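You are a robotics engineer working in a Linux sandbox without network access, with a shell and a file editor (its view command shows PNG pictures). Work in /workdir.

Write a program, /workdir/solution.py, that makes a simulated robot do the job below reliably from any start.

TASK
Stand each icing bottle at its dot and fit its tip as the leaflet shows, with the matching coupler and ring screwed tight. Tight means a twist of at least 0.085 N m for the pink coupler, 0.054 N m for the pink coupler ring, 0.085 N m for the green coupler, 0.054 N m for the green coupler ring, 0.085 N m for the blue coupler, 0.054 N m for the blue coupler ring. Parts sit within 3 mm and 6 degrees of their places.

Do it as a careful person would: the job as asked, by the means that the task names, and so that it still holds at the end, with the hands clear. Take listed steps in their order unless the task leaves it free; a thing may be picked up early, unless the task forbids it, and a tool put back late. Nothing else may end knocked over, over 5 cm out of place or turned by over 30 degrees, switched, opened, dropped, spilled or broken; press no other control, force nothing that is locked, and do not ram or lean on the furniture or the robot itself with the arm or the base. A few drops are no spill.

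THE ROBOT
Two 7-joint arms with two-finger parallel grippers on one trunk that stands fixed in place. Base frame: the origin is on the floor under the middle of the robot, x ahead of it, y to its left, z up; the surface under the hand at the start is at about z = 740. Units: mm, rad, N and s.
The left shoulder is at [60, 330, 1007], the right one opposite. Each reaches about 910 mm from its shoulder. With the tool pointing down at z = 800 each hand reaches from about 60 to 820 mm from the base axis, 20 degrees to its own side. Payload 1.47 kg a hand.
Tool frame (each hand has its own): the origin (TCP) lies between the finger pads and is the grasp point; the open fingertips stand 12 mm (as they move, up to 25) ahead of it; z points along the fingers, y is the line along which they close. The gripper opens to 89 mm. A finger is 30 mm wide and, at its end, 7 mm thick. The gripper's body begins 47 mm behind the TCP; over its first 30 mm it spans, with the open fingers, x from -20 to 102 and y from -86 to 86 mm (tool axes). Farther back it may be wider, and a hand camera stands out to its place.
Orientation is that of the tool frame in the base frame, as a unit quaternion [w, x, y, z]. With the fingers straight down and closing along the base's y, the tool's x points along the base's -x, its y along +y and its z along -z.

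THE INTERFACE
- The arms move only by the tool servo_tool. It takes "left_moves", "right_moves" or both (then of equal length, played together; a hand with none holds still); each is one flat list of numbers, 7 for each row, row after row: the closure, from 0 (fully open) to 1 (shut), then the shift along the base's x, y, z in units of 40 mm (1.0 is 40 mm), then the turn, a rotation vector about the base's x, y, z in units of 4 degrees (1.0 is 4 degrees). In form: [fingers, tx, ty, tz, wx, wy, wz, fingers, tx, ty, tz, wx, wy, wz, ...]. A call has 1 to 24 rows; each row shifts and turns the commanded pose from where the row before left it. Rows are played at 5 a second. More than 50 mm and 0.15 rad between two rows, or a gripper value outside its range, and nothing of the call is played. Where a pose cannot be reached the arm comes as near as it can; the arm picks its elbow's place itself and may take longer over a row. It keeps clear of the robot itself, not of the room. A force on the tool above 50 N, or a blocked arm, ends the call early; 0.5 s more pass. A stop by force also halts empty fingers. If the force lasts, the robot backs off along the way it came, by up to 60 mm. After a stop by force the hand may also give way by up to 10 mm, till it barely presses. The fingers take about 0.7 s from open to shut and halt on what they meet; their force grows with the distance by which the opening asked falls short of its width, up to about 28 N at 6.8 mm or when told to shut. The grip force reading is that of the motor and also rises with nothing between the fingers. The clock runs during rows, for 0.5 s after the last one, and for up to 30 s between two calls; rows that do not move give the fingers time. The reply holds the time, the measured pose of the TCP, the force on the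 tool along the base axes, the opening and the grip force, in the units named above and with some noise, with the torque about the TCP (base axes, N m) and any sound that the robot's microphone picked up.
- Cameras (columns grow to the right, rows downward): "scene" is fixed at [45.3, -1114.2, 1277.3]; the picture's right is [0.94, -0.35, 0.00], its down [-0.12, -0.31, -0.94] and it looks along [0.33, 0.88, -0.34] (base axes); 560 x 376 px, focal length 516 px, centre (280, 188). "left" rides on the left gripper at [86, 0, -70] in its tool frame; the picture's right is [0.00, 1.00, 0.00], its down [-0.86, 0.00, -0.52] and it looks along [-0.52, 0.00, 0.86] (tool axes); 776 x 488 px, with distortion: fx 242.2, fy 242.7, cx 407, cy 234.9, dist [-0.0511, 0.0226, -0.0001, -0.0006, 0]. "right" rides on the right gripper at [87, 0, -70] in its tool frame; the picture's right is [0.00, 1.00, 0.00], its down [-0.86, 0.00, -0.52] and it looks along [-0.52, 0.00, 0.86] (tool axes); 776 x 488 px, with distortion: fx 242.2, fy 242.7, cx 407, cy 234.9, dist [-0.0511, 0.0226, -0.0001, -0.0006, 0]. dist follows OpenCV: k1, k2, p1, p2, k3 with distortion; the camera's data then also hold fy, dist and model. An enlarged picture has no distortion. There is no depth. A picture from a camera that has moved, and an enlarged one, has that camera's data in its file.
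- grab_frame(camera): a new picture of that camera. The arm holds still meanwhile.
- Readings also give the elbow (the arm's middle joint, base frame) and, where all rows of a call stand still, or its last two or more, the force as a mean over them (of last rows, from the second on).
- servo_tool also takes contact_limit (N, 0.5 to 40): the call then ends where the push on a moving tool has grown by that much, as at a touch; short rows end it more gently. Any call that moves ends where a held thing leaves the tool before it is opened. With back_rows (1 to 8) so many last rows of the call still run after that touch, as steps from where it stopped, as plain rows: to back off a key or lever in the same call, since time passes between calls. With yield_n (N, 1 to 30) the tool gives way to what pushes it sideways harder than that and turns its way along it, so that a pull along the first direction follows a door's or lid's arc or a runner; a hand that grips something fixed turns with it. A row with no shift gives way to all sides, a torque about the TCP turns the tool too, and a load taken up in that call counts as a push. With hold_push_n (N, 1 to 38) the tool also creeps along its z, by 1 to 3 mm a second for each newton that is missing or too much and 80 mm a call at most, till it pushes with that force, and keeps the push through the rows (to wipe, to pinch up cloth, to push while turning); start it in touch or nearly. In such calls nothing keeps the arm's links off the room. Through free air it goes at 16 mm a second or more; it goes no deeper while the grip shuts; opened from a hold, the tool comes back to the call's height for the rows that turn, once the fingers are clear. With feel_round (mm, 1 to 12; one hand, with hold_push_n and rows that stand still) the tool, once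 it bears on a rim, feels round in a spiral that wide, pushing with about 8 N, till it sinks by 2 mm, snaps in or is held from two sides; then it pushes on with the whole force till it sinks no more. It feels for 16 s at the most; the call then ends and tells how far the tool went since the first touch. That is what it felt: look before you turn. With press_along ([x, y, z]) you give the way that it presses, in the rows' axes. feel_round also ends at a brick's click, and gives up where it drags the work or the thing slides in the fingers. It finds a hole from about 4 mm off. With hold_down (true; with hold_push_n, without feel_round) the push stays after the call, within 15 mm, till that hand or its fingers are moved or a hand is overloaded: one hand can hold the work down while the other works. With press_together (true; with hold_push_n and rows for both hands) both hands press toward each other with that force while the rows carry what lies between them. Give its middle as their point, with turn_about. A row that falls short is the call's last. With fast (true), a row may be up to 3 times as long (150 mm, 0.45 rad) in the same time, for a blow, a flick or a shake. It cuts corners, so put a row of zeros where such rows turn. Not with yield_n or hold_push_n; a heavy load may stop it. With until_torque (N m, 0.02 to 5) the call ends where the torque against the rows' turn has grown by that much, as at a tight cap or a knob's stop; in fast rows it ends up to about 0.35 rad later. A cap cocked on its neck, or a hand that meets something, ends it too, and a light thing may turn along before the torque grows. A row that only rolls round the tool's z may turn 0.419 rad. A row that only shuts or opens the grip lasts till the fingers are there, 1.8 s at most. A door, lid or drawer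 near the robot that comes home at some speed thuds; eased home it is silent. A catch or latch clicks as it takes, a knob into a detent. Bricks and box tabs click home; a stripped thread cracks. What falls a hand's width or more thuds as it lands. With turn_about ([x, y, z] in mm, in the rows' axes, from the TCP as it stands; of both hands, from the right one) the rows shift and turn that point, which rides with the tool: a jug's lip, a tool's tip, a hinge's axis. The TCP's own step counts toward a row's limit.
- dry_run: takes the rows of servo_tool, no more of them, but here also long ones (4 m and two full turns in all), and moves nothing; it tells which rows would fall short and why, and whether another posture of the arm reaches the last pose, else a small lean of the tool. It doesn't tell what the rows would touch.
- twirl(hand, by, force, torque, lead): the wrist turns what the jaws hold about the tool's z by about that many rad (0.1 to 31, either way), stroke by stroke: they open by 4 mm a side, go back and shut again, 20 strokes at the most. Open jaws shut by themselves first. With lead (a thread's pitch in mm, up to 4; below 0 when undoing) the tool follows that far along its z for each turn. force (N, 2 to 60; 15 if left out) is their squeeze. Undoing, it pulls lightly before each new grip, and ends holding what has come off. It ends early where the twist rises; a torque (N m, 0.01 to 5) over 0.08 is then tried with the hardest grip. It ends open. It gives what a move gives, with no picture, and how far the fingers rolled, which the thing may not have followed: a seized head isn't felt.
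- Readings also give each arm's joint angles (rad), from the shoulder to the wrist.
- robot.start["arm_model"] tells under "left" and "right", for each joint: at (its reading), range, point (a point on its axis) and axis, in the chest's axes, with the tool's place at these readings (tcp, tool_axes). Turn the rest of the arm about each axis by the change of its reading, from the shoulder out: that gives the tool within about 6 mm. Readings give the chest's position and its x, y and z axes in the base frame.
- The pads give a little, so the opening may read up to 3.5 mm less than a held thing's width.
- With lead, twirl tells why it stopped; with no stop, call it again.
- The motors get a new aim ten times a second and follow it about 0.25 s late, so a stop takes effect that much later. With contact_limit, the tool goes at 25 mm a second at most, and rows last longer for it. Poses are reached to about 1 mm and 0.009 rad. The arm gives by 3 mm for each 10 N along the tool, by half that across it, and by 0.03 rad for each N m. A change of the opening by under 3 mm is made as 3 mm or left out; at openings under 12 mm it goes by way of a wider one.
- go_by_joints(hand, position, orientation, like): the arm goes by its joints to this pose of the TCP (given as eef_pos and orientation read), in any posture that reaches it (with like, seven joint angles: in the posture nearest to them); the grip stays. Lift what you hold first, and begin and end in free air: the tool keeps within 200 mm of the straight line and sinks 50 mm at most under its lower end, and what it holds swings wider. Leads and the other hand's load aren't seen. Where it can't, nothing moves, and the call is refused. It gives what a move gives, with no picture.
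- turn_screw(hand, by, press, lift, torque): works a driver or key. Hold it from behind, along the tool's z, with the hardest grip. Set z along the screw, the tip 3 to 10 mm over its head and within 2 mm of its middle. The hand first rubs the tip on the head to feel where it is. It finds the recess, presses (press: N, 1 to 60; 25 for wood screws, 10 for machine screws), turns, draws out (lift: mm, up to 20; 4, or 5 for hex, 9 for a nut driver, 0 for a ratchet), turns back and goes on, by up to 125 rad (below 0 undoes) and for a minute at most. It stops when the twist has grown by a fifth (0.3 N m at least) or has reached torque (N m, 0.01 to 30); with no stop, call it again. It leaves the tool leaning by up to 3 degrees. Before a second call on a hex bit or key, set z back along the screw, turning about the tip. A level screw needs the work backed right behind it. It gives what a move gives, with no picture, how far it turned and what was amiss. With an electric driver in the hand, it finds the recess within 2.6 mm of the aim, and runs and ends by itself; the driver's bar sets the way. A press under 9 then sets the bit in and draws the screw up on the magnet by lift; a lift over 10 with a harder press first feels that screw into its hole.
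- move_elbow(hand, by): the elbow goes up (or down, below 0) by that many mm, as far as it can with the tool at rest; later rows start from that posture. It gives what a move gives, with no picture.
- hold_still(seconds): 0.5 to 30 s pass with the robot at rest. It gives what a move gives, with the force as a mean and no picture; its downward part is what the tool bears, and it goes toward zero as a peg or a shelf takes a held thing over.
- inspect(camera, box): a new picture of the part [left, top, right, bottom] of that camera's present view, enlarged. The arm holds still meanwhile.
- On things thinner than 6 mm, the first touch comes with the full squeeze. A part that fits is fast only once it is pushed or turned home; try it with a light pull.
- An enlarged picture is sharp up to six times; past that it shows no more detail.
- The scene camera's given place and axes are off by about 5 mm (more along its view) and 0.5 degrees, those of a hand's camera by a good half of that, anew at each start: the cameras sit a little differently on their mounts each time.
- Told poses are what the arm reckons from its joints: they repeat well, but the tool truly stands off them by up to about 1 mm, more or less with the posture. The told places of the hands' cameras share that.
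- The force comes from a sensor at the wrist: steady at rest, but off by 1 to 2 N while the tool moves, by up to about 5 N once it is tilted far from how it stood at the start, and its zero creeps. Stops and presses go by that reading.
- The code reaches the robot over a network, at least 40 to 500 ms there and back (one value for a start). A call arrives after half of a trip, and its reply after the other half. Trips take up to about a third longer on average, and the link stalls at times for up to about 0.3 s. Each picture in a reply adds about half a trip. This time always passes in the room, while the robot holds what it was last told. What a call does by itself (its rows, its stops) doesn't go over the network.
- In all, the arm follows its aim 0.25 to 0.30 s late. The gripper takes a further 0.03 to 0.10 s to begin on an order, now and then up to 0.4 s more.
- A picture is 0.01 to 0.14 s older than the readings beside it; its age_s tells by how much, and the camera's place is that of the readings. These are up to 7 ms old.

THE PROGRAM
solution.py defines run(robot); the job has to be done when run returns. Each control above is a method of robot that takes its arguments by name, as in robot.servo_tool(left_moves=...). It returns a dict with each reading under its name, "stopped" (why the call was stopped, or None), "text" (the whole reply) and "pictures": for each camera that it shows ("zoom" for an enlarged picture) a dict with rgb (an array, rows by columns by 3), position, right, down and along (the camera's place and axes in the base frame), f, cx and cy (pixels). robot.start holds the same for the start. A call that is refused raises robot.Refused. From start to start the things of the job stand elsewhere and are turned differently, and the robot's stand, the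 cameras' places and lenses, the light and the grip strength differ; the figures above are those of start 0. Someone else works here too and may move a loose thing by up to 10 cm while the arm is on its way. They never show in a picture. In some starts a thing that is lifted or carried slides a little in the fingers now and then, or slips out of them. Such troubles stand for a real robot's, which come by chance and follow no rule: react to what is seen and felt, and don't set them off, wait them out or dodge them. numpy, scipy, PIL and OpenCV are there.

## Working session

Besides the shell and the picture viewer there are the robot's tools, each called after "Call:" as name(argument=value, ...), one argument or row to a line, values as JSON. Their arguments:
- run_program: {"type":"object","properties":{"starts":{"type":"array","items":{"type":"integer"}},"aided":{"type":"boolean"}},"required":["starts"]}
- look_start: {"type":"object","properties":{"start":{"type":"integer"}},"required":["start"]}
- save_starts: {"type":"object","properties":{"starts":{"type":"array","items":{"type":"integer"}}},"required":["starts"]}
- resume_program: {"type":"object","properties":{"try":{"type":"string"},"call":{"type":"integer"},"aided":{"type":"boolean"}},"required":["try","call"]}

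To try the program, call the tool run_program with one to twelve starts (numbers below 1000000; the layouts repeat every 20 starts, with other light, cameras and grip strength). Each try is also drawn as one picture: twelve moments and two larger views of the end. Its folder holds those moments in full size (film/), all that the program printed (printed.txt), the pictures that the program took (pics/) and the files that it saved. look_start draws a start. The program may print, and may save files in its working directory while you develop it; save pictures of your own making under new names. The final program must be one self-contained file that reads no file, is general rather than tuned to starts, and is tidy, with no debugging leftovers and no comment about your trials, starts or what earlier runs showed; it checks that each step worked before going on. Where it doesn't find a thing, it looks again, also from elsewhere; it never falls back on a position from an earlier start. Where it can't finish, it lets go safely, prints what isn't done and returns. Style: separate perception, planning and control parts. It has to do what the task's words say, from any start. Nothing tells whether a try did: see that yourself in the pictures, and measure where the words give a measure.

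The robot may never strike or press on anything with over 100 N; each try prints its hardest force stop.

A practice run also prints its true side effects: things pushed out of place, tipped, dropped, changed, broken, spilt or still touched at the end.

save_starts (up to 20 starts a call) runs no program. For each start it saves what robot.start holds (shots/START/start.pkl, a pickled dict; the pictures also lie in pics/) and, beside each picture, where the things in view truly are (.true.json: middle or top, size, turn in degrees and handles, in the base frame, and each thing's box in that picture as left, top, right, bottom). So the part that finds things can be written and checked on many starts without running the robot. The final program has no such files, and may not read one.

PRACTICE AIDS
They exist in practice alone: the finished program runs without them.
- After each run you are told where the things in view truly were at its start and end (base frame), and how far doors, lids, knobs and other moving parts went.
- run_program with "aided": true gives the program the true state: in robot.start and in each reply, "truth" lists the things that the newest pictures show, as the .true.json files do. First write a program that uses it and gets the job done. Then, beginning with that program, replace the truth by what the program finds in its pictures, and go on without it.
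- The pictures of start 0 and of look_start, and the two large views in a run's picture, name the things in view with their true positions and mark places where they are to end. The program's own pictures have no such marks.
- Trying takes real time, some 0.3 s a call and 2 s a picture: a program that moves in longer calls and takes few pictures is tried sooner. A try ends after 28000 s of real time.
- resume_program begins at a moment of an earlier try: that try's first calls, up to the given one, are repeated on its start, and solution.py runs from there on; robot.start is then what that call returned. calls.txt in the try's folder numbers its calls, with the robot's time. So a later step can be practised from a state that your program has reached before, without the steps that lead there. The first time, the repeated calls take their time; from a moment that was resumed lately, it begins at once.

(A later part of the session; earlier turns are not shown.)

```bash
cd /workdir; ls; wc -l src/*.py; cat src/60_job.py
```

```text
detail.txt
dev
pics
runs
shots
solution.py
src
src_v1
src_v2
start0
tools
view
   27 src/00_head.py
  102 src/10_geometry.py
  288 src/20_models.py
  226 src/30_views.py
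  105 src/32_fit.py
  146 src/34_search.py
  120 src/36_scene.py
  407 src/40_planning.py
  158 src/50_control.py
  408 src/60_job.py
 1987 total


# ======================================================================================
# The job
# ======================================================================================

class Job:
    ATTEMPTS = 12

    def __init__(self, robot):
        self.arms = {side: Arm(robot, side) for side in ("right", "left")}
        self.arm = self.arms["right"]   # the one at work; the other is parked
        self.scene = Scene()
        self.planner = Planner(self.scene, {side: arm.reach for side, arm in self.arms.items()})

    # ---- getting about ----

    def go(self, way):
        """Follow a way that begins in free air, with the elbow clear of the wall also for work at its end."""
        arm, room = self.arm, self.planner.elbow_room(self.arm.side)
        work = [way[-1].shifted(-UP * 50), way[-1].shifted(UP * 50)]
        if arm.elbow_sway(way + work) > room:
            arm.follow(way[:1])
            way = way[1:]
            arm.tuck_elbow(way + work, room - 5)
        if arm.elbow_sway(way + work) > room:   # the way across has to be taken in stages
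            for stop in arm.steps(way[:-1], 150, 0.7):
                arm.tuck_elbow([stop], room - 5)
                arm.follow([stop])
            way = way[-1:]
            arm.tuck_elbow(way + work, room - 5)
        arm.follow(way)

    def travel(self, goal, part=None):
        arm = self.arm
        opening = max(arm.width, arm.opening)
        self.go(self.planner.route(arm.side, arm.stance, goal, opening, part, arm.hold))

    def use(self, side):
        if side != self.arm.side:
            self.travel(self.planner.parking(self.arm.side))
            self.arm = self.arms[side]
        return self.arm

    def move_to_look(self, side, stance):
        """Bring a wide open hand to the stance; returns whether it got there."""
        try:
            self.use(side).opening = FULL_OPENING
            self.travel(stance)
        except Trouble:
            return False
        return True

    # ---- looking ----

    def look_round(self, side, rise):
        """Views of one hand's half of the table; they also calibrate its camera."""
        arm = self.arm = self.arms[side]
        lookouts, views = [stance.shifted(UP * rise) for stance in self.planner.lookouts(side)], []
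        for stance in lookouts if lookouts[0].heading * arm.stance.heading > 0 else lookouts[::-1]:
            self.go([arm.stance, stance])
            views.append(arm.look())
        level_colours(arm.camera, views)
        if not calibrate(arm.camera, views):
            raise Trouble("the table top is not to be made out")
        return views

    def survey(self, rise):
        """Look over the table with both hands and find everything."""
        scene, right, left = self.scene, self.arms["right"], self.arms["left"]
        if rise:
            self.arm = left
            self.go([left.stance, Stance(self.planner.above("left", left.reach.shoulder + [1, 0, 0], 300), 0.0)])
        views = self.look_round("right", rise)
        self.go([right.stance, self.planner.parking("right")])
        views += self.look_round("left", rise)
        found = find_stand(views)
        if not found:
            raise Trouble("the stand is not to be seen")
        scene.stand, scene.stand_pose = found
        for part in scene.parts:
            matches = find_part(views, part, scene, scene.stand_pose.origin, 560)
            part.pose, part.lost = matches[0].pose if matches else None, not matches
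        scene.map_table(views)

    def examine(self, part):
        """Look closely at a loose part; returns whether it is where it was thought to be."""
        view = self.arm.look(margin_round(part.skin, 20 if part.lost else 12))
        others = self.scene.things(without=part)
        match = match_near(view, part, part.pose, others, 8)
        if part.lost or match.edges < 0.45:
            other = match_any_way_up(view, part, self.scene.surface_at(part.middle), others)
            match = other if other.edges > match.edges + (0 if part.lost else 0.08) else match
        if convincing(part, match):
            part.pose = match.pose
        return convincing(part, match)

    def pose_in_stand(self, part):
        """Look closely at the part's place in the stand: its pose if it is there, otherwise None."""
        seat = self.scene.seat(part)
        view = self.arm.look(margin_round(seat.outward(part.solid.skin), 12))
        match = match_seated(view, part, seat, self.scene.things(without=part))
        return match.pose if convincing(part, match) else None

    def height_over_seat(self, part):
        pose = self.pose_in_stand(part)
        if pose is None:
            raise Trouble("it is not to be seen in its place")
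        part.pose = pose
        return pose.origin[2] - self.scene.seat(part).origin[2]

    def check_stand(self):
        """Look at the stand and its stacks; what all views contradict is put right in the scene."""
        scene, views, looks = self.scene, [], 0
        doubtful, poses = scene.stack_tops(), {}
        for side, stance in self.planner.stand_views(self.arm.side):
            if not self.move_to_look(side, stance):
                continue
            views.append(self.arm.look())
            if not scene.follow_stand(views):
                continue
            looks += 1
            poses = {part: self.pose_in_stand(part) for part in doubtful}
            doubtful = [part for part in doubtful if (poses[part] is not None) != part.mounted]
            if not doubtful:
                return
        if looks < 2:
            raise Trouble("the stand is not to be seen")
        for part in doubtful:
            part.mounted, part.lost, part.done = not part.mounted, part.mounted, False
            part.pose = poses[part] or part.pose

    def identify(self, part):
        """Look from close above at what may be the lost part, until it is clear how it stands or lies."""
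        for _ in range(3):
            before = part.pose
            side, stance = self.planner.overlook(part, self.arm.side)
            self.move_to_look(side, stance)
            if not self.examine(part):
                return False
            if abs(before.axes[:, 2] @ part.pose.axes[:, 2]) > 0.85:
                break
        return True

    def search(self, part):
        """Look for a part from above its last place, and then from everywhere."""
        scene, ruled_out = self.scene, []
        last = scene.stand_pose.origin if part.pose is None else part.middle
        for side, stance, radius in self.planner.search_stances(last, self.arm.side):
            if not self.move_to_look(side, stance):
                continue
            view = self.arm.look()
            scene.review(view)
            for match in find_part([view], part, scene, last, radius, True, ruled_out)[:2]:
                part.pose = match.pose
                if self.identify(part):
                    part.lost = False
                    return
                ruled_out.append(part.middle)
        raise Trouble("it is not to be seen")

    # ---- taking ----

    def choose(self, part):
        """The best transfer that the arm confirms it can make."""
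        stances = {side: arm.stance for side, arm in self.arms.items()}
        for plan in self.planner.transfers(part, stances, self.arm.side):
            grasp, lifted = plan.grasp.stance, plan.grasp.stance.shifted(UP * 100)
            over = plan.setting.shifted(UP * (plan.berth.lead_in + Planner.HOVER if plan.berth else 100))
            if self.use(plan.grasp.side).can_follow([lifted, grasp, lifted, over, plan.setting]):
                return plan
        raise Trouble("neither hand can take it")

    def approach(self, part):
        """Hover over the part until a close look bears out the plan for taking it."""
        plan = self.choose(part)
        for _ in range(4):
            self.arm.opening = max(plan.grasp.opening, part.kind.width + 10)
            self.travel(plan.grasp.stance.shifted(UP * (part.solid.height - part.grip + 41)))
            self.scene.review(self.arm.look())
            if not self.examine(part):
                part.lost = True
                raise Trouble("it is not where it was")
            former, plan = plan, self.choose(part)
            if plan.grasp.resembles(former.grasp):
                return plan
        raise Trouble("it does not keep its place")

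    def straddle(self, part, stance, opening):
        """From above the part, bring the open fingers down on both sides of it."""
        arm = self.arm
        arm.opening = opening
        clear = part.skin[:, 2].max() - bottoms(stance.pose, hand_boxes(opening)).min() + 8
        arm.follow([stance.at_height(arm.stance.height), stance.shifted(UP * clear)])
        if arm.lower(clear - 3, 6, 5):
            raise Trouble("the fingers met something on the way down")
        arm.settle(stance)

    def take(self, part, grasp):
        arm = self.arm
        self.straddle(part, grasp.stance, grasp.opening)
        arm.set_opening(0)
        if not (arm.holds(part) if grasp.true else arm.loaded):
            raise Trouble("the fingers did not close on it")
        hold = arm.pose.inverse() @ part.pose
        if grasp.true:
            view = arm.look(margin_round(part.skin, 8))
            match = match_gripped(view, part, part.pose, self.scene.things(without=part))
            if not convincing(part, match):
                raise Trouble("it does not look right between the fingers")
            hold, planned = view.hand.inverse() @ match.pose, hold
            if abs(hold.origin[0] - planned.origin[0]) > 6:
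                raise Trouble("the grip is off its middle")
            part.pose = match.pose
        arm.hold, arm.taken_at = hold, arm.stance

    def drag(self, part, plan):
        """Press on the part with shut fingers and draw it along the table."""
        arm, start = self.arm, plan.grasp.stance
        arm.set_opening(0)
        arm.follow([start.at_height(arm.stance.height), start.shifted(UP * 10)])
        if arm.lower(16, 4, 2):
            arm.wipe(plan.setting.at_height(arm.stance.height), 8)
        arm.follow([arm.stance.shifted(UP * 40)])
        part.pose, part.lost = part.pose.shifted(plan.setting.point - start.point), True

    # ---- setting down ----

    def sight(self, part, berth):
        """Measure the held part and its place in one picture; returns the berth as seen."""
        arm, scene = self.arm, self.scene
        base = scene.below(part)[-1] if scene.below(part) else None
        part.pose = arm.pose @ arm.hold
        target = margin_round(berth.point[None] + UP * berth.lead_in, 25 if base else 70)
        view = arm.look(np.concatenate([margin_round(part.skin, 8), target, target - UP * 20]))
        match = match_held(view, part, part.pose, scene.things(without=part))
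        if not convincing(part, match):
            raise Trouble("it does not look right between the fingers")
        part.pose, arm.hold = match.pose, view.hand.inverse() @ match.pose
        if base:
            match = match_near(view, base, base.pose, scene.things(without=base), 4)
            if not convincing(base, match):
                raise Trouble(f"the {base.name} is not in its place")
            return replace(berth, point=np.array([*match.pose.origin[:2], berth.point[2]]))
        pose = scene.stand_pose
        match = refine([view], scene.stand, pose, Pose(berth.point), [2, 2, 0, 0, 0, 0.02], scene.things()[:-1], 3)
        if match.edges < 0.35:
            raise Trouble("the stand is not in its place")
        scene.move_stand(match.pose)
        return scene.berth(part)

    def mount(self, part, berth, setting):
        """Carry the held part to its place, ease it in and let go."""
        arm = self.arm
        over = UP * (berth.lead_in + Planner.HOVER)
        self.travel(setting.shifted(over), part)
        for _ in range(3):
            seen = self.sight(part, berth)
            heading = setting.heading
            if seen.yaw is not None:
                heading += wrapped(square_heading(arm.hold, seen.yaw) - heading, math.pi / 2)
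            setting = setting_stance(arm.hold, seen.point, heading)
            arm.follow([setting.shifted(over)])
            arm.settle(setting.shifted(UP * (berth.lead_in + 4)), arm.hold.origin)
            if berth.lead_in < 15 or not arm.lower(berth.lead_in - 2, part.kind.touch, 4):
                arm.lower((arm.pose @ arm.hold).origin[2] - seen.point[2] + 4, part.kind.touch, 1.5)
            part.pose = arm.pose @ arm.hold
            if not arm.holds(part):
                raise Trouble("it left the fingers")
            if part.pose.origin[2] - seen.point[2] < 2.2:
                self.let_go(part)
                part.pose, part.mounted = Pose.upright(seen.point, part.pose.yaw), True
                return
            arm.follow([arm.stance.at_height(setting.height + over[2])])
        raise Trouble("it will not go in")

    def set_down(self, part, stance):
        """Carry the held part to above the stance, lower it until it is borne, and let go."""
        self.travel(stance.shifted(UP * Planner.HOVER), part)
        self.arm.lower(Planner.HOVER + 3, part.kind.touch, 2)
        self.let_go(part)
        part.lost = True

    def let_go(self, part):
        arm = self.arm
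        if arm.hold is not None:
            part.pose, arm.hold = arm.pose @ arm.hold, None
        arm.set_opening(max(arm.width, part.kind.width) + 12)

    def withdraw(self, part):
        """Rise until the fingertips are well above the part."""
        arm = self.arm
        lowest = bottoms(arm.stance.pose, hand_boxes(arm.width)).min()
        arm.follow([arm.stance.shifted(UP * max(part.skin[:, 2].max() + 15 - lowest, 0))])

    # ---- screwing ----

    def hover_over(self, part):
        """Bring an upright hand above a part in the stand; returns how far above its seat the part is."""
        if flat_distance(self.arm.stance.point, part.middle) < 50:
            self.withdraw(part)
        side, stance = self.planner.twirling(part, self.arm.side, self.arm.stance)
        self.use(side).opening = part.kind.width + 16
        self.travel(stance.shifted(UP * 60))
        return self.height_over_seat(part)

    def screw(self, part, angle):
        """Turn a part that sits on its thread; returns whether the wrist met the twist that is asked."""
        side, stance = self.planner.twirling(part, self.arm.side, self.arm.stance)
        if side == self.arm.side and np.linalg.norm(stance.point - self.arm.stance.point) < 8 and self.arm.upright:
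            self.arm.settle(stance)
        else:
            self.hover_over(part)
            stance = grip_stance(part, self.arm.stance.heading, 0.0, 2)
            self.straddle(part, stance, part.kind.width + 16)
        tight = self.arm.twirl(angle, part.kind.pitch, part.kind.twist * (1 if angle > 0 else 2))
        if self.arm.width < part.kind.width + 4:
            self.let_go(part)
        self.withdraw(part)
        return tight

    def secure(self, part):
        """Tighten a mounted part if it has a thread, and see that it is down on its seat."""
        kind = part.kind
        tight = self.screw(part, 19) if kind.pitch else True
        if flat_distance(self.arm.stance.point, part.middle) < 50:
            self.withdraw(part)
            height = self.height_over_seat(part)
        else:
            height = self.hover_over(part)
        if height < 3 and tight:
            part.pose, part.done = Pose.upright(self.scene.seat(part).origin, part.pose.yaw), True
            return
        if tight or height > kind.entry - kind.seat - 2:
            if kind.pitch:
                self.screw(part, -15)
                self.height_over_seat(part)
            part.mounted = False
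            raise Trouble("it stands too high")
        raise Trouble("it is not tight yet")

    # ---- the steps ----

    def advance(self, part):
        """Bring the part home, or at least one stage nearer to it."""
        if part.lost:
            self.search(part)
        if not part.mounted:
            plan = self.approach(part)
            if not plan.grasp.opening:
                self.drag(part, plan)
                return
            self.take(part, plan.grasp)
            if not plan.berth:
                self.set_down(part, plan.setting)
                self.withdraw(part)
                return
            self.mount(part, plan.berth, plan.setting)
        self.secure(part)

    def empty_hand(self, part):
        """Put back what is still in the hand, open the fingers and rise clear."""
        arm = self.arm
        if arm.hold is not None:
            part.lost = True
            if arm.loaded:
                self.set_down(part, arm.taken_at)
        if arm.hold is not None or arm.opening < part.kind.width:
            self.let_go(part)
        if part.pose is not None and flat_distance(arm.stance.point, part.middle) < 100:
            self.withdraw(part)

    def attempt(self, label, step, *arguments):
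        """Run a step and report its trouble; returns whether it went through."""
        try:
            step(*arguments)
        except Trouble as trouble:
            print(f"{label}: {trouble}")
            return False
        return True

    def recover(self, part):
        if not any(self.attempt(part.name, self.empty_hand, part) for _ in range(3)):
            self.attempt(part.name, self.arm.lower, self.arm.stance.height - TABLE, part.kind.touch, 4)
            self.let_go(part)
            self.attempt(part.name, self.withdraw, part)
        self.attempt("stand", self.check_stand)

    def next_part(self):
        return next((part for part in self.scene.parts if not part.done and part.attempts < self.ATTEMPTS
                     and all(other.done for other in self.scene.below(part))), None)

    def run(self):
        if not any(self.attempt("survey", self.survey, rise) for rise in (0, 20, 40)):
            return
        while self.next_part():
            while part := self.next_part():
                part.attempts += 1
                if not self.attempt(part.name, self.advance, part):
                    self.recover(part)
            self.attempt("stand", self.check_stand)


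def run(robot):
    job = Job(robot)
    job.run()
    undone = [part.name for part in job.scene.parts if not part.done]
    print("Not done: " + ", ".join(undone) if undone else "All three bottles are fitted.")
```

```bash
cd /workdir; cat src/00_head.py src/50_control.py
```

```text
"""Stand three icing bottles at their dots and fit each with its coupler, tip and ring.

The file has five parts: geometry, models of the things, perception, planning and control,
followed by the job that ties them together. Lengths are in mm, angles in rad.
"""
import copy
import itertools
import math
from dataclasses import dataclass, replace

import cv2
import numpy as np
from scipy.optimize import least_squares
from scipy.spatial import cKDTree
from scipy.spatial.transform import Rotation

TABLE = 740.0
FULL_OPENING = 88.9
UP = np.array([0.0, 0.0, 1.0])
COLOURS = ("pink", "green", "blue")
LEAFLET_TIPS = {"pink": "gold", "green": "copper", "blue": "steel"}
LEAFLET_STEPS = ("bottle", "coupler", "tip", "ring")


class Trouble(Exception):
    """A step did not work out; the job looks again and makes a new attempt."""



# ======================================================================================
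# Control: one arm with its gripper and its camera
# ======================================================================================

class Arm:
    def __init__(self, robot, side):
        self.robot, self.side, self.reading = robot, side, robot.start
        self.linkage = Linkage(robot.start["arm_model"][side], robot.start["chest position"])
        self.reach = Reach(self.linkage.points[0])
        self.camera = Camera(robot.start["pictures"][side], self.pose)
        self.opening = self.width   # asked of the fingers
        self.hold = None            # the pose of the held part in the tool frame
        self.taken_at = None        # the stance in which it was taken
        self._adopt_pose()

    def _read(self, name):
        return self.reading[f"{self.side}_{name}"]

    @property
    def pose(self):
        w, x, y, z = self._read("orientation")
        return Pose(self._read("eef_pos"), Rotation.from_quat([x, y, z, w]).as_matrix())

    @property
    def width(self):
        return self._read("width")

    @property
    def loaded(self):
        return self.opening == 0 and self.width > 6

    @property
    def upright(self):
        return abs(self.stance.tilt) < 0.15

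    def _adopt_pose(self):
        """Take the measured pose as the one that further rows start from."""
        self._aim = pose = self.pose
        rolled = self.reach.outward(pose.origin) + self._read("joint angles")[6] * (1 if self.side == "left" else -1)
        heading = rolled + wrapped(bearing(pose.axes[:, 1]) + math.pi / 2 - rolled)
        forward = pose.axes[:, 2] @ [math.cos(heading), math.sin(heading), 0]
        self.stance = Stance(pose.origin, heading, math.atan2(forward, -pose.axes[2, 2]))

    def _rows(self, stances, turn_limit):
        """The rows that lead through the stances, and the pose in which they end."""
        closure, rows, aim = float(np.clip(1 - self.opening / FULL_OPENING, 0, 1)), [], self._aim
        for stance in stances:
            turn = rotation_vector(stance.pose.axes @ aim.axes.T)
            turn *= turn_limit / max(np.linalg.norm(turn), turn_limit)
            rows += [closure, *map(float, (stance.point - aim.origin) / 40), *map(float, np.degrees(turn) / 4)]
            aim = Pose(stance.point, rotation(turn) @ aim.axes)
        return {f"{self.side}_moves": rows}, aim

    def _command(self, control, **arguments):
        try:
            self.reading = getattr(self.robot, control)(**arguments)
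        except self.robot.Refused as refusal:
            raise Trouble(f"{control} was refused: {refusal}") from refusal

    def _play(self, stances, **options):
        """Play one row for each stance; returns why the robot stopped early, or None."""
        for first in range(0, len(stances), 24):
            batch = stances[first:first + 24]
            rows, aim = self._rows(batch, 0.145)
            self._command("servo_tool", **rows, **options)
            self.stance, self._aim = batch[-1], aim
            if self.reading["stopped"] or np.linalg.norm(self.pose.origin - self.stance.point) > 8:
                self._adopt_pose()
                return self.reading["stopped"] or "the arm fell short"
        return None

    def steps(self, goals, shift, turn):
        return [stance for last, goal in zip([self.stance, *goals], goals) for stance in last.steps_to(goal, shift, turn)]

    def can_follow(self, goals):
        rows, _ = self._rows(self.steps(goals, 300, 1.5)[:24], math.pi)
        try:
            return "every row is in reach" in self.robot.dry_run(**rows)["text"]
        except self.robot.Refused:
            return False

    def follow(self, goals):
        """Move through the stances in straight lines, pausing at each."""
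        stances, last = [], self.stance
        for goal in goals:
            if np.linalg.norm(goal.point - last.point) > 0.01 or (goal.heading, goal.tilt) != (last.heading, last.tilt):
                stances += last.steps_to(goal, 36, 0.13) + [goal]
            last = goal
        stopped = self._play(stances + [last]) if stances else None
        if stopped:
            raise Trouble(stopped)

    def settle(self, stance, spot=(0, 0, 0)):
        """Go to the stance and take out the remaining error at a spot of the tool frame."""
        self.follow([stance])
        for _ in range(3):
            error = stance.pose.outward(spot) - self.pose.outward(spot)
            if np.abs(error).max() < 0.4:
                break
            self.follow([self.stance.shifted(0.7 * error)])

    def lower(self, depth, force, step):
        """Sink by `depth` in steps of this size; returns whether a touch of that force ended it."""
        goal = self.stance.shifted(-UP * depth)
        stopped = self._play(self.stance.steps_to(goal, step, 1) + [goal], contact_limit=force)
        if stopped and "changed by as much as was asked" not in stopped:
            raise Trouble(stopped)
        return bool(stopped)

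    def wipe(self, goal, force):
        """Move to the goal while pressing down with this force."""
        self._play(self.stance.steps_to(goal, 5, 1), hold_push_n=force)
        self._adopt_pose()

    def set_opening(self, opening):
        if abs(opening - self.opening) > 0.5:
            self.opening = opening
            self._play([self.stance])

    def holds(self, part):
        """Whether the fingers are closed across the part's middle."""
        return self.loaded and abs(self.width - part.kind.width) < 4

    def twirl(self, angle, pitch, torque):
        """Screw what is between the fingers; returns whether the torque was met."""
        self._command("twirl", hand=self.side, by=angle, force=15, torque=torque, lead=math.copysign(pitch, angle))
        self.opening = self.width
        self._adopt_pose()
        return "rose to the torque" in (self.reading["stopped"] or "")

    def elbow_sway(self, goals):
        return self.linkage.sway(np.array(self._read("joint angles")), self.steps(goals, 50, 0.2))

    def tuck_elbow(self, goals, room):
        """With the hand at rest, swing the elbow in until it will keep within `room` on the way to the goals."""
        stances, postures = self.steps(goals, 50, 0.2), [np.array(self._read("joint angles"))]
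        sways = [self.linkage.sway(postures[0], stances)]
        while sways[-1] > room and len(postures) < 15:
            postures.append(self.linkage.tucked(postures[-1]))
            sways.append(self.linkage.sway(postures[-1], stances))
        if np.argmin(sways) > 0:
            try:
                self._command("go_by_joints", hand=self.side, position=self._read("eef_pos"),
                              orientation=self._read("orientation"), like=postures[np.argmin(sways)].tolist())
            except Trouble:
                self._command("move_elbow", hand=self.side, by=150)
            self._adopt_pose()

    def look(self, points=None):
        """A view from the hand's camera, enlarged round the points if there are any."""
        if points is None:
            picture = self.robot.grab_frame(camera=self.side)["pictures"][self.side]
        else:
            box = self.camera.box_around(self.pose, points)
            picture = self.robot.inspect(camera=self.side, box=box)["pictures"]["zoom"]
        return View(picture, self.camera, self.pose.origin, self.width)
```

```bash
cd /workdir; cat src/40_planning.py
```

```text
# ======================================================================================
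# Planning: which hand takes a part, how it holds it, and along which way
# ======================================================================================

class Reach:
    """Where one arm can hold its hand."""
    UPPER, FORE, HAND, WRIST = 299.0, 354.0, 247.0, 76.0
    LENGTH, ROLL = 649.0, 2.6

    def __init__(self, shoulder):
        self.shoulder = shoulder

    def wrist(self, stance):
        along = stance.pose.axes[:, 2]
        behind = stance.point - self.HAND * along
        aside = np.cross(along, np.cross(behind - self.shoulder, along))
        return behind - self.WRIST * aside / np.linalg.norm(aside)

    def spare(self, stance):
        """How much farther the arm could stretch; nothing where it is cramped or its wrist would flip over."""
        span = self.wrist(stance) - self.shoulder
        length = np.linalg.norm(span)
        if span[0] < 70 or not 140 < length < self.LENGTH:
            return 0.0
        dip = math.acos((length ** 2 + self.FORE ** 2 - self.UPPER ** 2) / (2 * length * self.FORE))
        forearm = rotation([0, 0, bearing(span)]) @ rotation([0, dip - math.asin(span[2] / length), 0])
        ahead, aside, up = stance.pose.axes[:, 2] @ forearm
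        return self.LENGTH - length if ahead < math.cos(0.4) and abs(math.atan2(aside, -up)) < 1.4 else 0.0

    def outward(self, point):
        return bearing(point - self.shoulder)

    def headings(self, point, first=None, count=24):
        """Those of `count` evenly spread headings to which the wrist can roll at this point."""
        outward = self.outward(point)
        rolls = wrapped((0 if first is None else first - outward) + np.arange(count) * 2 * math.pi / count)
        return outward + rolls[np.abs(rolls) < self.ROLL]


class Linkage:
    """The joints of one arm. The robot moves them as little as it can, which tells where the elbow will go."""

    def __init__(self, model, chest):
        self.zero, self.axes = np.array(model["at"]), np.array(model["axis"])
        self.points = np.array(model["point"]) + chest
        self.tool = Pose(np.array(model["tcp"]) + chest, np.transpose(model["tool_axes"]))

    def _posture(self, angles):
        """The tool's pose, its Jacobian (m and rad), and how far the elbow stands out to its own side."""
        link, points, axes = Pose(), [], []
        for point, axis, angle in zip(self.points, self.axes, angles - self.zero):
            points.append(link.outward(point))
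            axes.append(link.axes @ axis)
            turn = rotation(axis * angle)
            link = link @ Pose(point - turn @ point, turn)
        tool = link @ self.tool
        jacobian = np.hstack([np.cross(axes, tool.origin - points) / 1000, axes]).T
        return tool, jacobian, points[3][1] * np.sign(points[0][1])

    def _moved(self, angles, goal):
        for _ in range(2):
            tool, jacobian, _ = self._posture(angles)
            error = np.concatenate([(goal.origin - tool.origin) / 1000, rotation_vector(goal.axes @ tool.axes.T)])
            angles = angles + jacobian.T @ np.linalg.solve(jacobian @ jacobian.T + 1e-4 * np.eye(6), error)
        return angles

    def sway(self, angles, stances):
        """How far the elbow stands out at most while the hand goes through the stances."""
        postures = itertools.accumulate((stance.pose for stance in stances), self._moved, initial=angles)
        return max(self._posture(posture)[2] for posture in postures)

    def tucked(self, angles):
        """Joint angles for the same pose of the tool with the elbow a little farther in."""
        tool, jacobian, _ = self._posture(angles)
        idle = 0.15 * np.linalg.svd(jacobian)[2][-1]
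        return self._moved(min(angles + idle, angles - idle, key=lambda posture: self._posture(posture)[2]), tool)


@dataclass(frozen=True)
class Grasp:
    """One way for one hand to take a part."""
    side: str
    stance: Stance
    opening: float
    cost: float
    true: bool   # across the part's middle and square to its axis

    def resembles(self, other):
        mine, theirs = self.stance, other.stance
        return (self.side == other.side and np.linalg.norm(mine.point - theirs.point) < 15
                and abs(mine.heading - theirs.heading) < 0.6 and abs(mine.tilt - theirs.tilt) < 0.4)


@dataclass(frozen=True)
class Transfer:
    """A grasp, and the stance in which the part is let go: on its berth or, without one, on the table."""
    grasp: Grasp
    setting: Stance
    cost: float
    berth: Berth = None


def cheapest(options, count=None):
    """The workable ones among the grasps or transfers, best first."""
    return sorted((option for option in options if option.cost < math.inf), key=lambda option: option.cost)[:count]


def box_gaps(points, pose, boxes):
    """How far each box, given in the frame of the pose, is from the table and from the nearest point."""
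    local = pose.inward(points)
    local = local[np.all((local > boxes[:, 0].min(0) - 40) & (local < boxes[:, 1].max(0) + 40), axis=1), None]
    outside = np.maximum(np.maximum(boxes[:, 0] - local, local - boxes[:, 1]), 0)
    return np.minimum(np.sqrt(np.min(np.sum(outside ** 2, axis=2), axis=0, initial=40 ** 2)), bottoms(pose, boxes) - TABLE)


def bottoms(pose, boxes):
    return pose.origin[2] + np.minimum(boxes[:, 0] * pose.axes[2], boxes[:, 1] * pose.axes[2]).sum(1)


def fingertip_stance(spot, heading, tilt, width, ground):
    """The stance in which the fingertips close on the spot, with their lower corner clear of the ground."""
    pinch = [-np.clip(12 * tilt, -9, 9), 0, fingertip_reach(width) - 6]
    stance = Stance(spot - Stance(np.zeros(3), heading, tilt).pose.outward(pinch), heading, tilt)
    return stance.shifted(UP * max(0, ground + 2 - bottoms(stance.pose, hand_boxes(width)[:8]).min()))


def grip_stance(part, heading, tilt, rise=0.0):
    spot = part.pose.outward(UP * (part.grip + rise))
    return fingertip_stance(spot, heading, tilt, part.kind.width, part.skin[:, 2].min())


def slant(hold):
    """The tilt of the hand at which the part that it holds stands upright."""
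    return math.atan2(hold.axes[0, 2], -hold.axes[2, 2])


def setting_stance(hold, point, heading):
    """The stance that stands a held part upright with its foot on the point."""
    return Stance(point - Stance(np.zeros(3), heading, slant(hold)).pose.outward(hold.origin), heading, slant(hold))


def leaning_stances(part, grasp, lean):
    """The stances that put a part back at this lean, on the table or just above it, after a swing of the hand."""
    hold = grasp.pose.inverse() @ part.pose
    for tilt in {wrapped(slant(hold) + lean), wrapped(slant(hold) - lean)}:
        hand = Stance(np.zeros(3), grasp.heading, tilt).pose
        skin = (hand @ hold).outward(part.solid.skin)
        drop = max(0, skin[:, 2].min() + 2 - bottoms(hand, hand_boxes(part.kind.width + 12)[:8]).min())
        if drop < 9:
            offset = [*skin.mean(0)[:2], skin[:, 2].min() - drop]
            yield Stance(np.array([*part.middle[:2], TABLE]) - offset, grasp.heading, tilt)


def square_heading(hold, yaw):
    """A heading at which the sides of the held part lie along the yaw."""
    return yaw - (setting_stance(hold, np.zeros(3), 0.0).pose @ hold).yaw


class Planner:
    TILTS = np.radians([0, 15, 30, 45, 60, -15, -30, -45])
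    MARGINS = np.array([1.5, 4, 6, 6] * 2 + [8] * 6)  # for each of the hand's boxes
    HOVER = 22.0

    def __init__(self, scene, reaches):
        self.scene, self.reaches = scene, reaches

    def obstacles(self, without=None):
        return np.concatenate([pose.outward(body.skin) for body, pose in self.scene.things(without)]
                              + [self.scene.fixtures])

    def effort(self, side, stance, opening, points, rise=115):
        """How awkward a stance is, from which the hand also has to rise; infinite if it will not do."""
        if not -0.85 < stance.tilt < 1.4:
            return math.inf
        reach = self.reaches[side]
        spare = min(reach.spare(stance), reach.spare(stance.shifted(UP * rise)))
        if spare < 8 or (stance.tilt and reach.wrist(stance)[1] > max(self.scene.wall - 150, stance.point[1])):
            return math.inf
        gaps = box_gaps(points, stance.pose, hand_boxes(opening))
        if np.any(gaps < self.MARGINS):
            return math.inf
        roll = abs(stance.heading - reach.outward(stance.point))
        return np.sum(self.MARGINS / gaps) * 2 + 60 / spare + 5 * abs(stance.tilt) + 0.3 * roll

    # ---- taking ----

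    def grasp(self, side, stance, width, points, true):
        """The grasp in this stance, with as much play between the fingers as there is room for."""
        for play, penalty in ((18, 0), (10, 3)):
            effort = self.effort(side, stance, width + play, points)
            if effort < math.inf:
                break
        return Grasp(side, stance, width + play, effort + penalty, true)

    def true_grasps(self, part, points):
        for side, reach in self.reaches.items():
            if part.lies:
                headings = reach.headings(part.middle, bearing(part.pose.axes[:, 2]), 2)
            else:
                headings = reach.headings(part.middle, *((part.pose.yaw, 4) if part.solid.square else ()))
            for heading, tilt in itertools.product(headings, self.TILTS[:5] if part.stands else self.TILTS):
                stance = grip_stance(part, heading, tilt)
                if box_gaps(part.skin, stance.pose, hand_boxes(part.kind.width)[8:]).min() > 4:
                    yield self.grasp(side, stance, part.kind.width, points, True)

    def rough_grasps(self, part, points):
        """Grasps for a part in a tight spot: any way round, and with the fingers perhaps off its middle."""
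        skin = part.skin
        for side, reach in self.reaches.items():
            for heading in reach.headings(part.middle, bearing(part.pose.axes[:, 2]), 36):
                frame = Pose.upright(part.middle, heading)
                along, across, _ = frame.inward(skin).T
                width, leeway = np.ptp(across), max(np.ptp(along) / 2 - 15, 12.5)
                if width > 66:
                    continue
                for share, tilt in itertools.product((0, -0.7, 0.7, -1, 1), (0, -0.15, 0.15, -0.4, 0.4)):
                    spot = frame.outward([share * leeway, across.min() + width / 2, -4])
                    stance = fingertip_stance(spot, heading, tilt, width, skin[:, 2].min())
                    grasp = self.grasp(side, stance, width, points, False)
                    yield replace(grasp, cost=grasp.cost + 4 * abs(share) + width / 10)

    # ---- moving on ----

    def homings(self, part, grasps, points):
        """The transfers that take a part to its berth; of grasps that hold it alike, only the best counts."""
        berth, tried = self.scene.berth(part), set()
        for grasp in grasps:
            hold = grasp.stance.pose.inverse() @ part.pose
            manner = grasp.side, round(math.degrees(slant(hold)) / 5)
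            if manner in tried:
                continue
            tried.add(manner)
            square = () if berth.yaw is None else (square_heading(hold, berth.yaw), 4)
            rise, options = max(berth.lead_in + self.HOVER, TABLE + 125 - berth.point[2]), []
            for heading in self.reaches[grasp.side].headings(berth.point, *square):
                setting = setting_stance(hold, berth.point, heading)
                effort = self.effort(grasp.side, setting, part.kind.width + 12, points, rise)
                turn = 0.4 * abs(heading - grasp.stance.heading)
                options.append(Transfer(grasp, setting, grasp.cost + effort + turn, berth))
            yield from cheapest(options, 1)

    def rightings(self, part, grasps, points):
        """The transfers that stand a fallen part up where it lies; one that is upside down goes onto its side."""
        if self.scene.room_at(part.middle[None], points)[0] < part.solid.radius + 15:
            return
        leans = np.radians([0, part.kind.rights / 2, part.kind.rights] if part.lies else [90, 100, 110])
        for grasp, (penalty, lean) in itertools.product(grasps, enumerate(leans)):
            for setting in leaning_stances(part, grasp.stance, lean):
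                effort = self.effort(grasp.side, setting, part.kind.width + 12, points)
                yield Transfer(grasp, setting, grasp.cost + effort + 5 * penalty)

    def advances(self, part, grasps, points):
        direct = part.stands or not part.kind.rights
        return cheapest((self.homings if direct else self.rightings)(part, grasps, points), 8)

    def open_spots(self, place, points):
        """Roomy spots, spread over the table and away from the place; those that both hands reach come first."""
        spots = self.scene.bare[::3]
        distances = [np.linalg.norm((spots - reach.shoulder)[:, :2], axis=1) for reach in self.reaches.values()]
        room, chosen = self.scene.room_at(spots, points), [place]
        costs = np.abs(np.min(distances, axis=0) - 470) + np.max(distances, axis=0) / 4 + 4 * np.maximum(90 - room, 0)
        for _ in range(10):
            costs = costs + 1e4 * (np.linalg.norm((spots - chosen[-1])[:, :2], axis=1) < 80)
            chosen.append(spots[np.argmin(costs)])
        return chosen[1:]

    def shifts(self, part, grasps, points):
        """The transfers that move a part, as it stands or lies, to an open spot."""
        foot = np.array([*part.middle[:2], part.skin[:, 2].min()])
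        spots = self.open_spots(foot, points)
        for side, reach in self.reaches.items():
            for grasp in cheapest((grasp for grasp in grasps if grasp.side == side), 2):
                for penalty, spot in enumerate(spots):
                    for heading in reach.headings(spot, count=12):
                        turn = heading - grasp.stance.heading
                        point = spot + rotation([0, 0, turn]) @ (grasp.stance.point - foot)
                        setting = Stance(point, heading, grasp.stance.tilt)
                        effort = self.effort(side, setting, grasp.opening, points)
                        yield Transfer(grasp, setting, grasp.cost + effort + 0.4 * abs(turn) + 0.3 * penalty)

    def drags(self, part, points):
        """The transfers in which the shut fingers press on a fallen part and draw it into the open."""
        top = np.array([*part.middle[:2], part.skin[:, 2].max() + fingertip_reach(0)])
        for side, reach in self.reaches.items():
            for heading in reach.headings(top):
                start, way = Stance(top, heading), rotation([0, 0, heading])[:, 0] * 55
                room = [self.scene.room_at(part.skin + way * share, points).min() for share in (0, 0.5, 1)]
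                if room[0] < room[1] and room[2] > 12:
                    effort = sum(self.effort(side, stance, 0, points) for stance in (start, start.shifted(way)))
                    yield Transfer(Grasp(side, start, 0, 0, False), start.shifted(way), effort + 300 / room[2])

    def helps(self, part, shift, points):
        """Whether the part can be advanced from where the shift leaves it."""
        moved = copy.copy(part)
        moved.pose = shift.setting.pose @ shift.grasp.stance.pose.inverse() @ part.pose
        return bool(self.advances(moved, cheapest(self.true_grasps(moved, points), 40), points))

    def transfers(self, part, stances, busy):
        """The ways to move the part on, best first.

        A part goes home at once if it stands, or if it is too top-heavy to be stood up on the
        table. Otherwise it is righted. Where neither can be done, it is first shifted to a better spot.
        """
        def ranked(grasps):
            return cheapest(replace(grasp, cost=grasp.cost + (grasp.side != busy)
                                    + 0.4 * abs(grasp.stance.heading - stances[grasp.side].heading)) for grasp in grasps)

        points = self.obstacles(without=part)
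        grasps = ranked(self.true_grasps(part, points))
        yield from self.advances(part, grasps, points)
        shifts = cheapest(self.shifts(part, grasps, points), 150)
        yield from itertools.islice((shift for shift in shifts if self.helps(part, shift, points)), 8)
        yield from cheapest(self.shifts(part, grasps or ranked(self.rough_grasps(part, points)), points), 8)
        yield from () if part.stands else cheapest(self.drags(part, points), 8)

    # ---- getting about ----

    def route(self, side, start, goal, opening, part=None, hold=None):
        """Stances that take the hand, and what it holds, up, across and down to the goal."""
        reach, points, boxes = self.reaches[side], self.obstacles(without=part), hand_boxes(opening)
        if part:
            skin = hold.outward(part.solid.skin)
            boxes = np.concatenate([boxes, [[skin.min(0), skin.max(0)]]])
        loose = [other.skin[:, 2].max() for other in self.scene.placed(without=part) if not other.mounted]
        floor = max(loose + [TABLE + 35]) + 20
        detours = itertools.product(range(0, 260, 20), (0, 80, 160, -80))
        for rise, pull in sorted(detours, key=lambda detour: detour[0] + abs(detour[1])):
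            first, last = (end.shifted(UP * max(0, floor + rise - bottoms(end.pose, boxes).min()))
                           for end in (start, goal))
            middle = Stance((first.point + last.point) / 2 - [pull, 0, 0], (first.heading + last.heading) / 2,
                            0.0 if pull else (first.tilt + last.tilt) / 2)
            way = first.steps_to(middle, 20, 0.15) + middle.steps_to(last, 20, 0.15)
            if all(reach.spare(stance) > 0 and box_gaps(points, stance.pose, boxes).min() > 15 for stance in way):
                return [first, middle, last, goal] if pull else [first, last, goal]
        raise Trouble("there is no clear way for the hand")

    def elbow_room(self, side):
        """How far the elbow may stand out; until the room has been seen, no farther than the shoulder."""
        shoulder = abs(self.reaches[side].shoulder[1])
        if self.scene.wall is None:
            return shoulder + 15
        return np.clip(self.scene.wall - 135, shoulder + 10, shoulder + 150) if side == "left" else shoulder + 150

    def parking(self, side):
        """A stance out of the other hand's way and well above everything."""
        reach = self.reaches[side]
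        aside = min(570.0, self.scene.wall - 140) if side == "left" else -570.0
        ahead = math.sqrt(max(330 ** 2 - (aside - reach.shoulder[1]) ** 2, 0))
        return Stance(np.array([reach.shoulder[0] + ahead, aside, TABLE + 270]), 0.0)

    def nearer_first(self, place, busy):
        return sorted(self.reaches,
                      key=lambda side: flat_distance(place, self.reaches[side].shoulder) - 120 * (side == busy))

    def above(self, side, place, height):
        """The point at that height over the table, as near to the place as the arm comfortably reaches."""
        shoulder = self.reaches[side].shoulder
        share = np.clip(flat_distance(place, shoulder), 330, 600) / flat_distance(place, shoulder)
        return np.array([*(shoulder + (place - shoulder) * share)[:2], TABLE + height])

    def stand_views(self, busy):
        """Sides and stances from which to see the three stacks, with the camera on the side of the dots."""
        pose = self.scene.stand_pose
        side = self.nearer_first(pose.origin, busy)[0]
        point = self.above(side, pose.origin, 225)
        for turn in (0, 0.8, -0.8):
            heading = min(self.reaches[side].headings(point),
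                          key=lambda heading: abs(wrapped(heading - pose.yaw + math.pi / 2 - turn)))
            yield side, Stance(point, heading)

    def lookouts(self, side):
        """Stances from which one hand sees its half of the table from all sides."""
        sign = 1 if side == "left" else -1
        for roll, x, y, z in ((135, 460, 230, 260), (81, 480, 130, 190), (27, 450, 250, 160),
                              (-27, 480, 200, 250), (-81, 460, 300, 200), (-135, 430, 220, 160)):
            point = np.array([x, sign * y, TABLE + z], float)
            yield Stance(point, self.reaches[side].outward(point) - sign * math.radians(roll))

    def search_stances(self, place, busy):
        """Sides, stances and radii from which to look for something that was last seen at the place."""
        sides = self.nearer_first(place, busy)
        for roll, height, radius in ((0, 220, 220), (1.6, 250, 300), (-1.6, 250, 400)):
            point = self.above(sides[0], place, height)
            yield sides[0], Stance(point, self.reaches[sides[0]].outward(point) + roll), radius
        for side in sides:
            for stance in self.lookouts(side):
                yield side, stance, 1000

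    def overlook(self, part, busy):
        """The side and the upright stance for a close look at a loose part, along its axis if it lies."""
        points, options = self.obstacles(), []
        for (side, reach), height in itertools.product(self.reaches.items(), (100, 140, 190, 240)):
            point = self.above(side, part.middle, height)
            for heading in reach.headings(point, *((bearing(part.pose.axes[:, 2]), 2) if part.lies else (None, 4))):
                cost = self.effort(side, Stance(point, heading), FULL_OPENING, points, 0) + 3 * (side != busy)
                options.append((cost + (height + flat_distance(point, part.middle)) / 10, side, Stance(point, heading)))
        return min(options, key=lambda option: option[0])[1:]

    def twirling(self, part, side, present):
        """The side and the upright stance for screwing the part down; the hand at work if it reaches well."""
        stances = {side: grip_stance(part, present.heading, 0.0, 2)}
        for other, reach in self.reaches.items():
            stances.setdefault(other, grip_stance(part, reach.outward(part.middle), 0.0, 2))
        best = max(stances, key=lambda s: min(self.reaches[s].spare(stances[s].shifted(UP * 60)), 12) + (s == side))
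        return best, stances[best]
```

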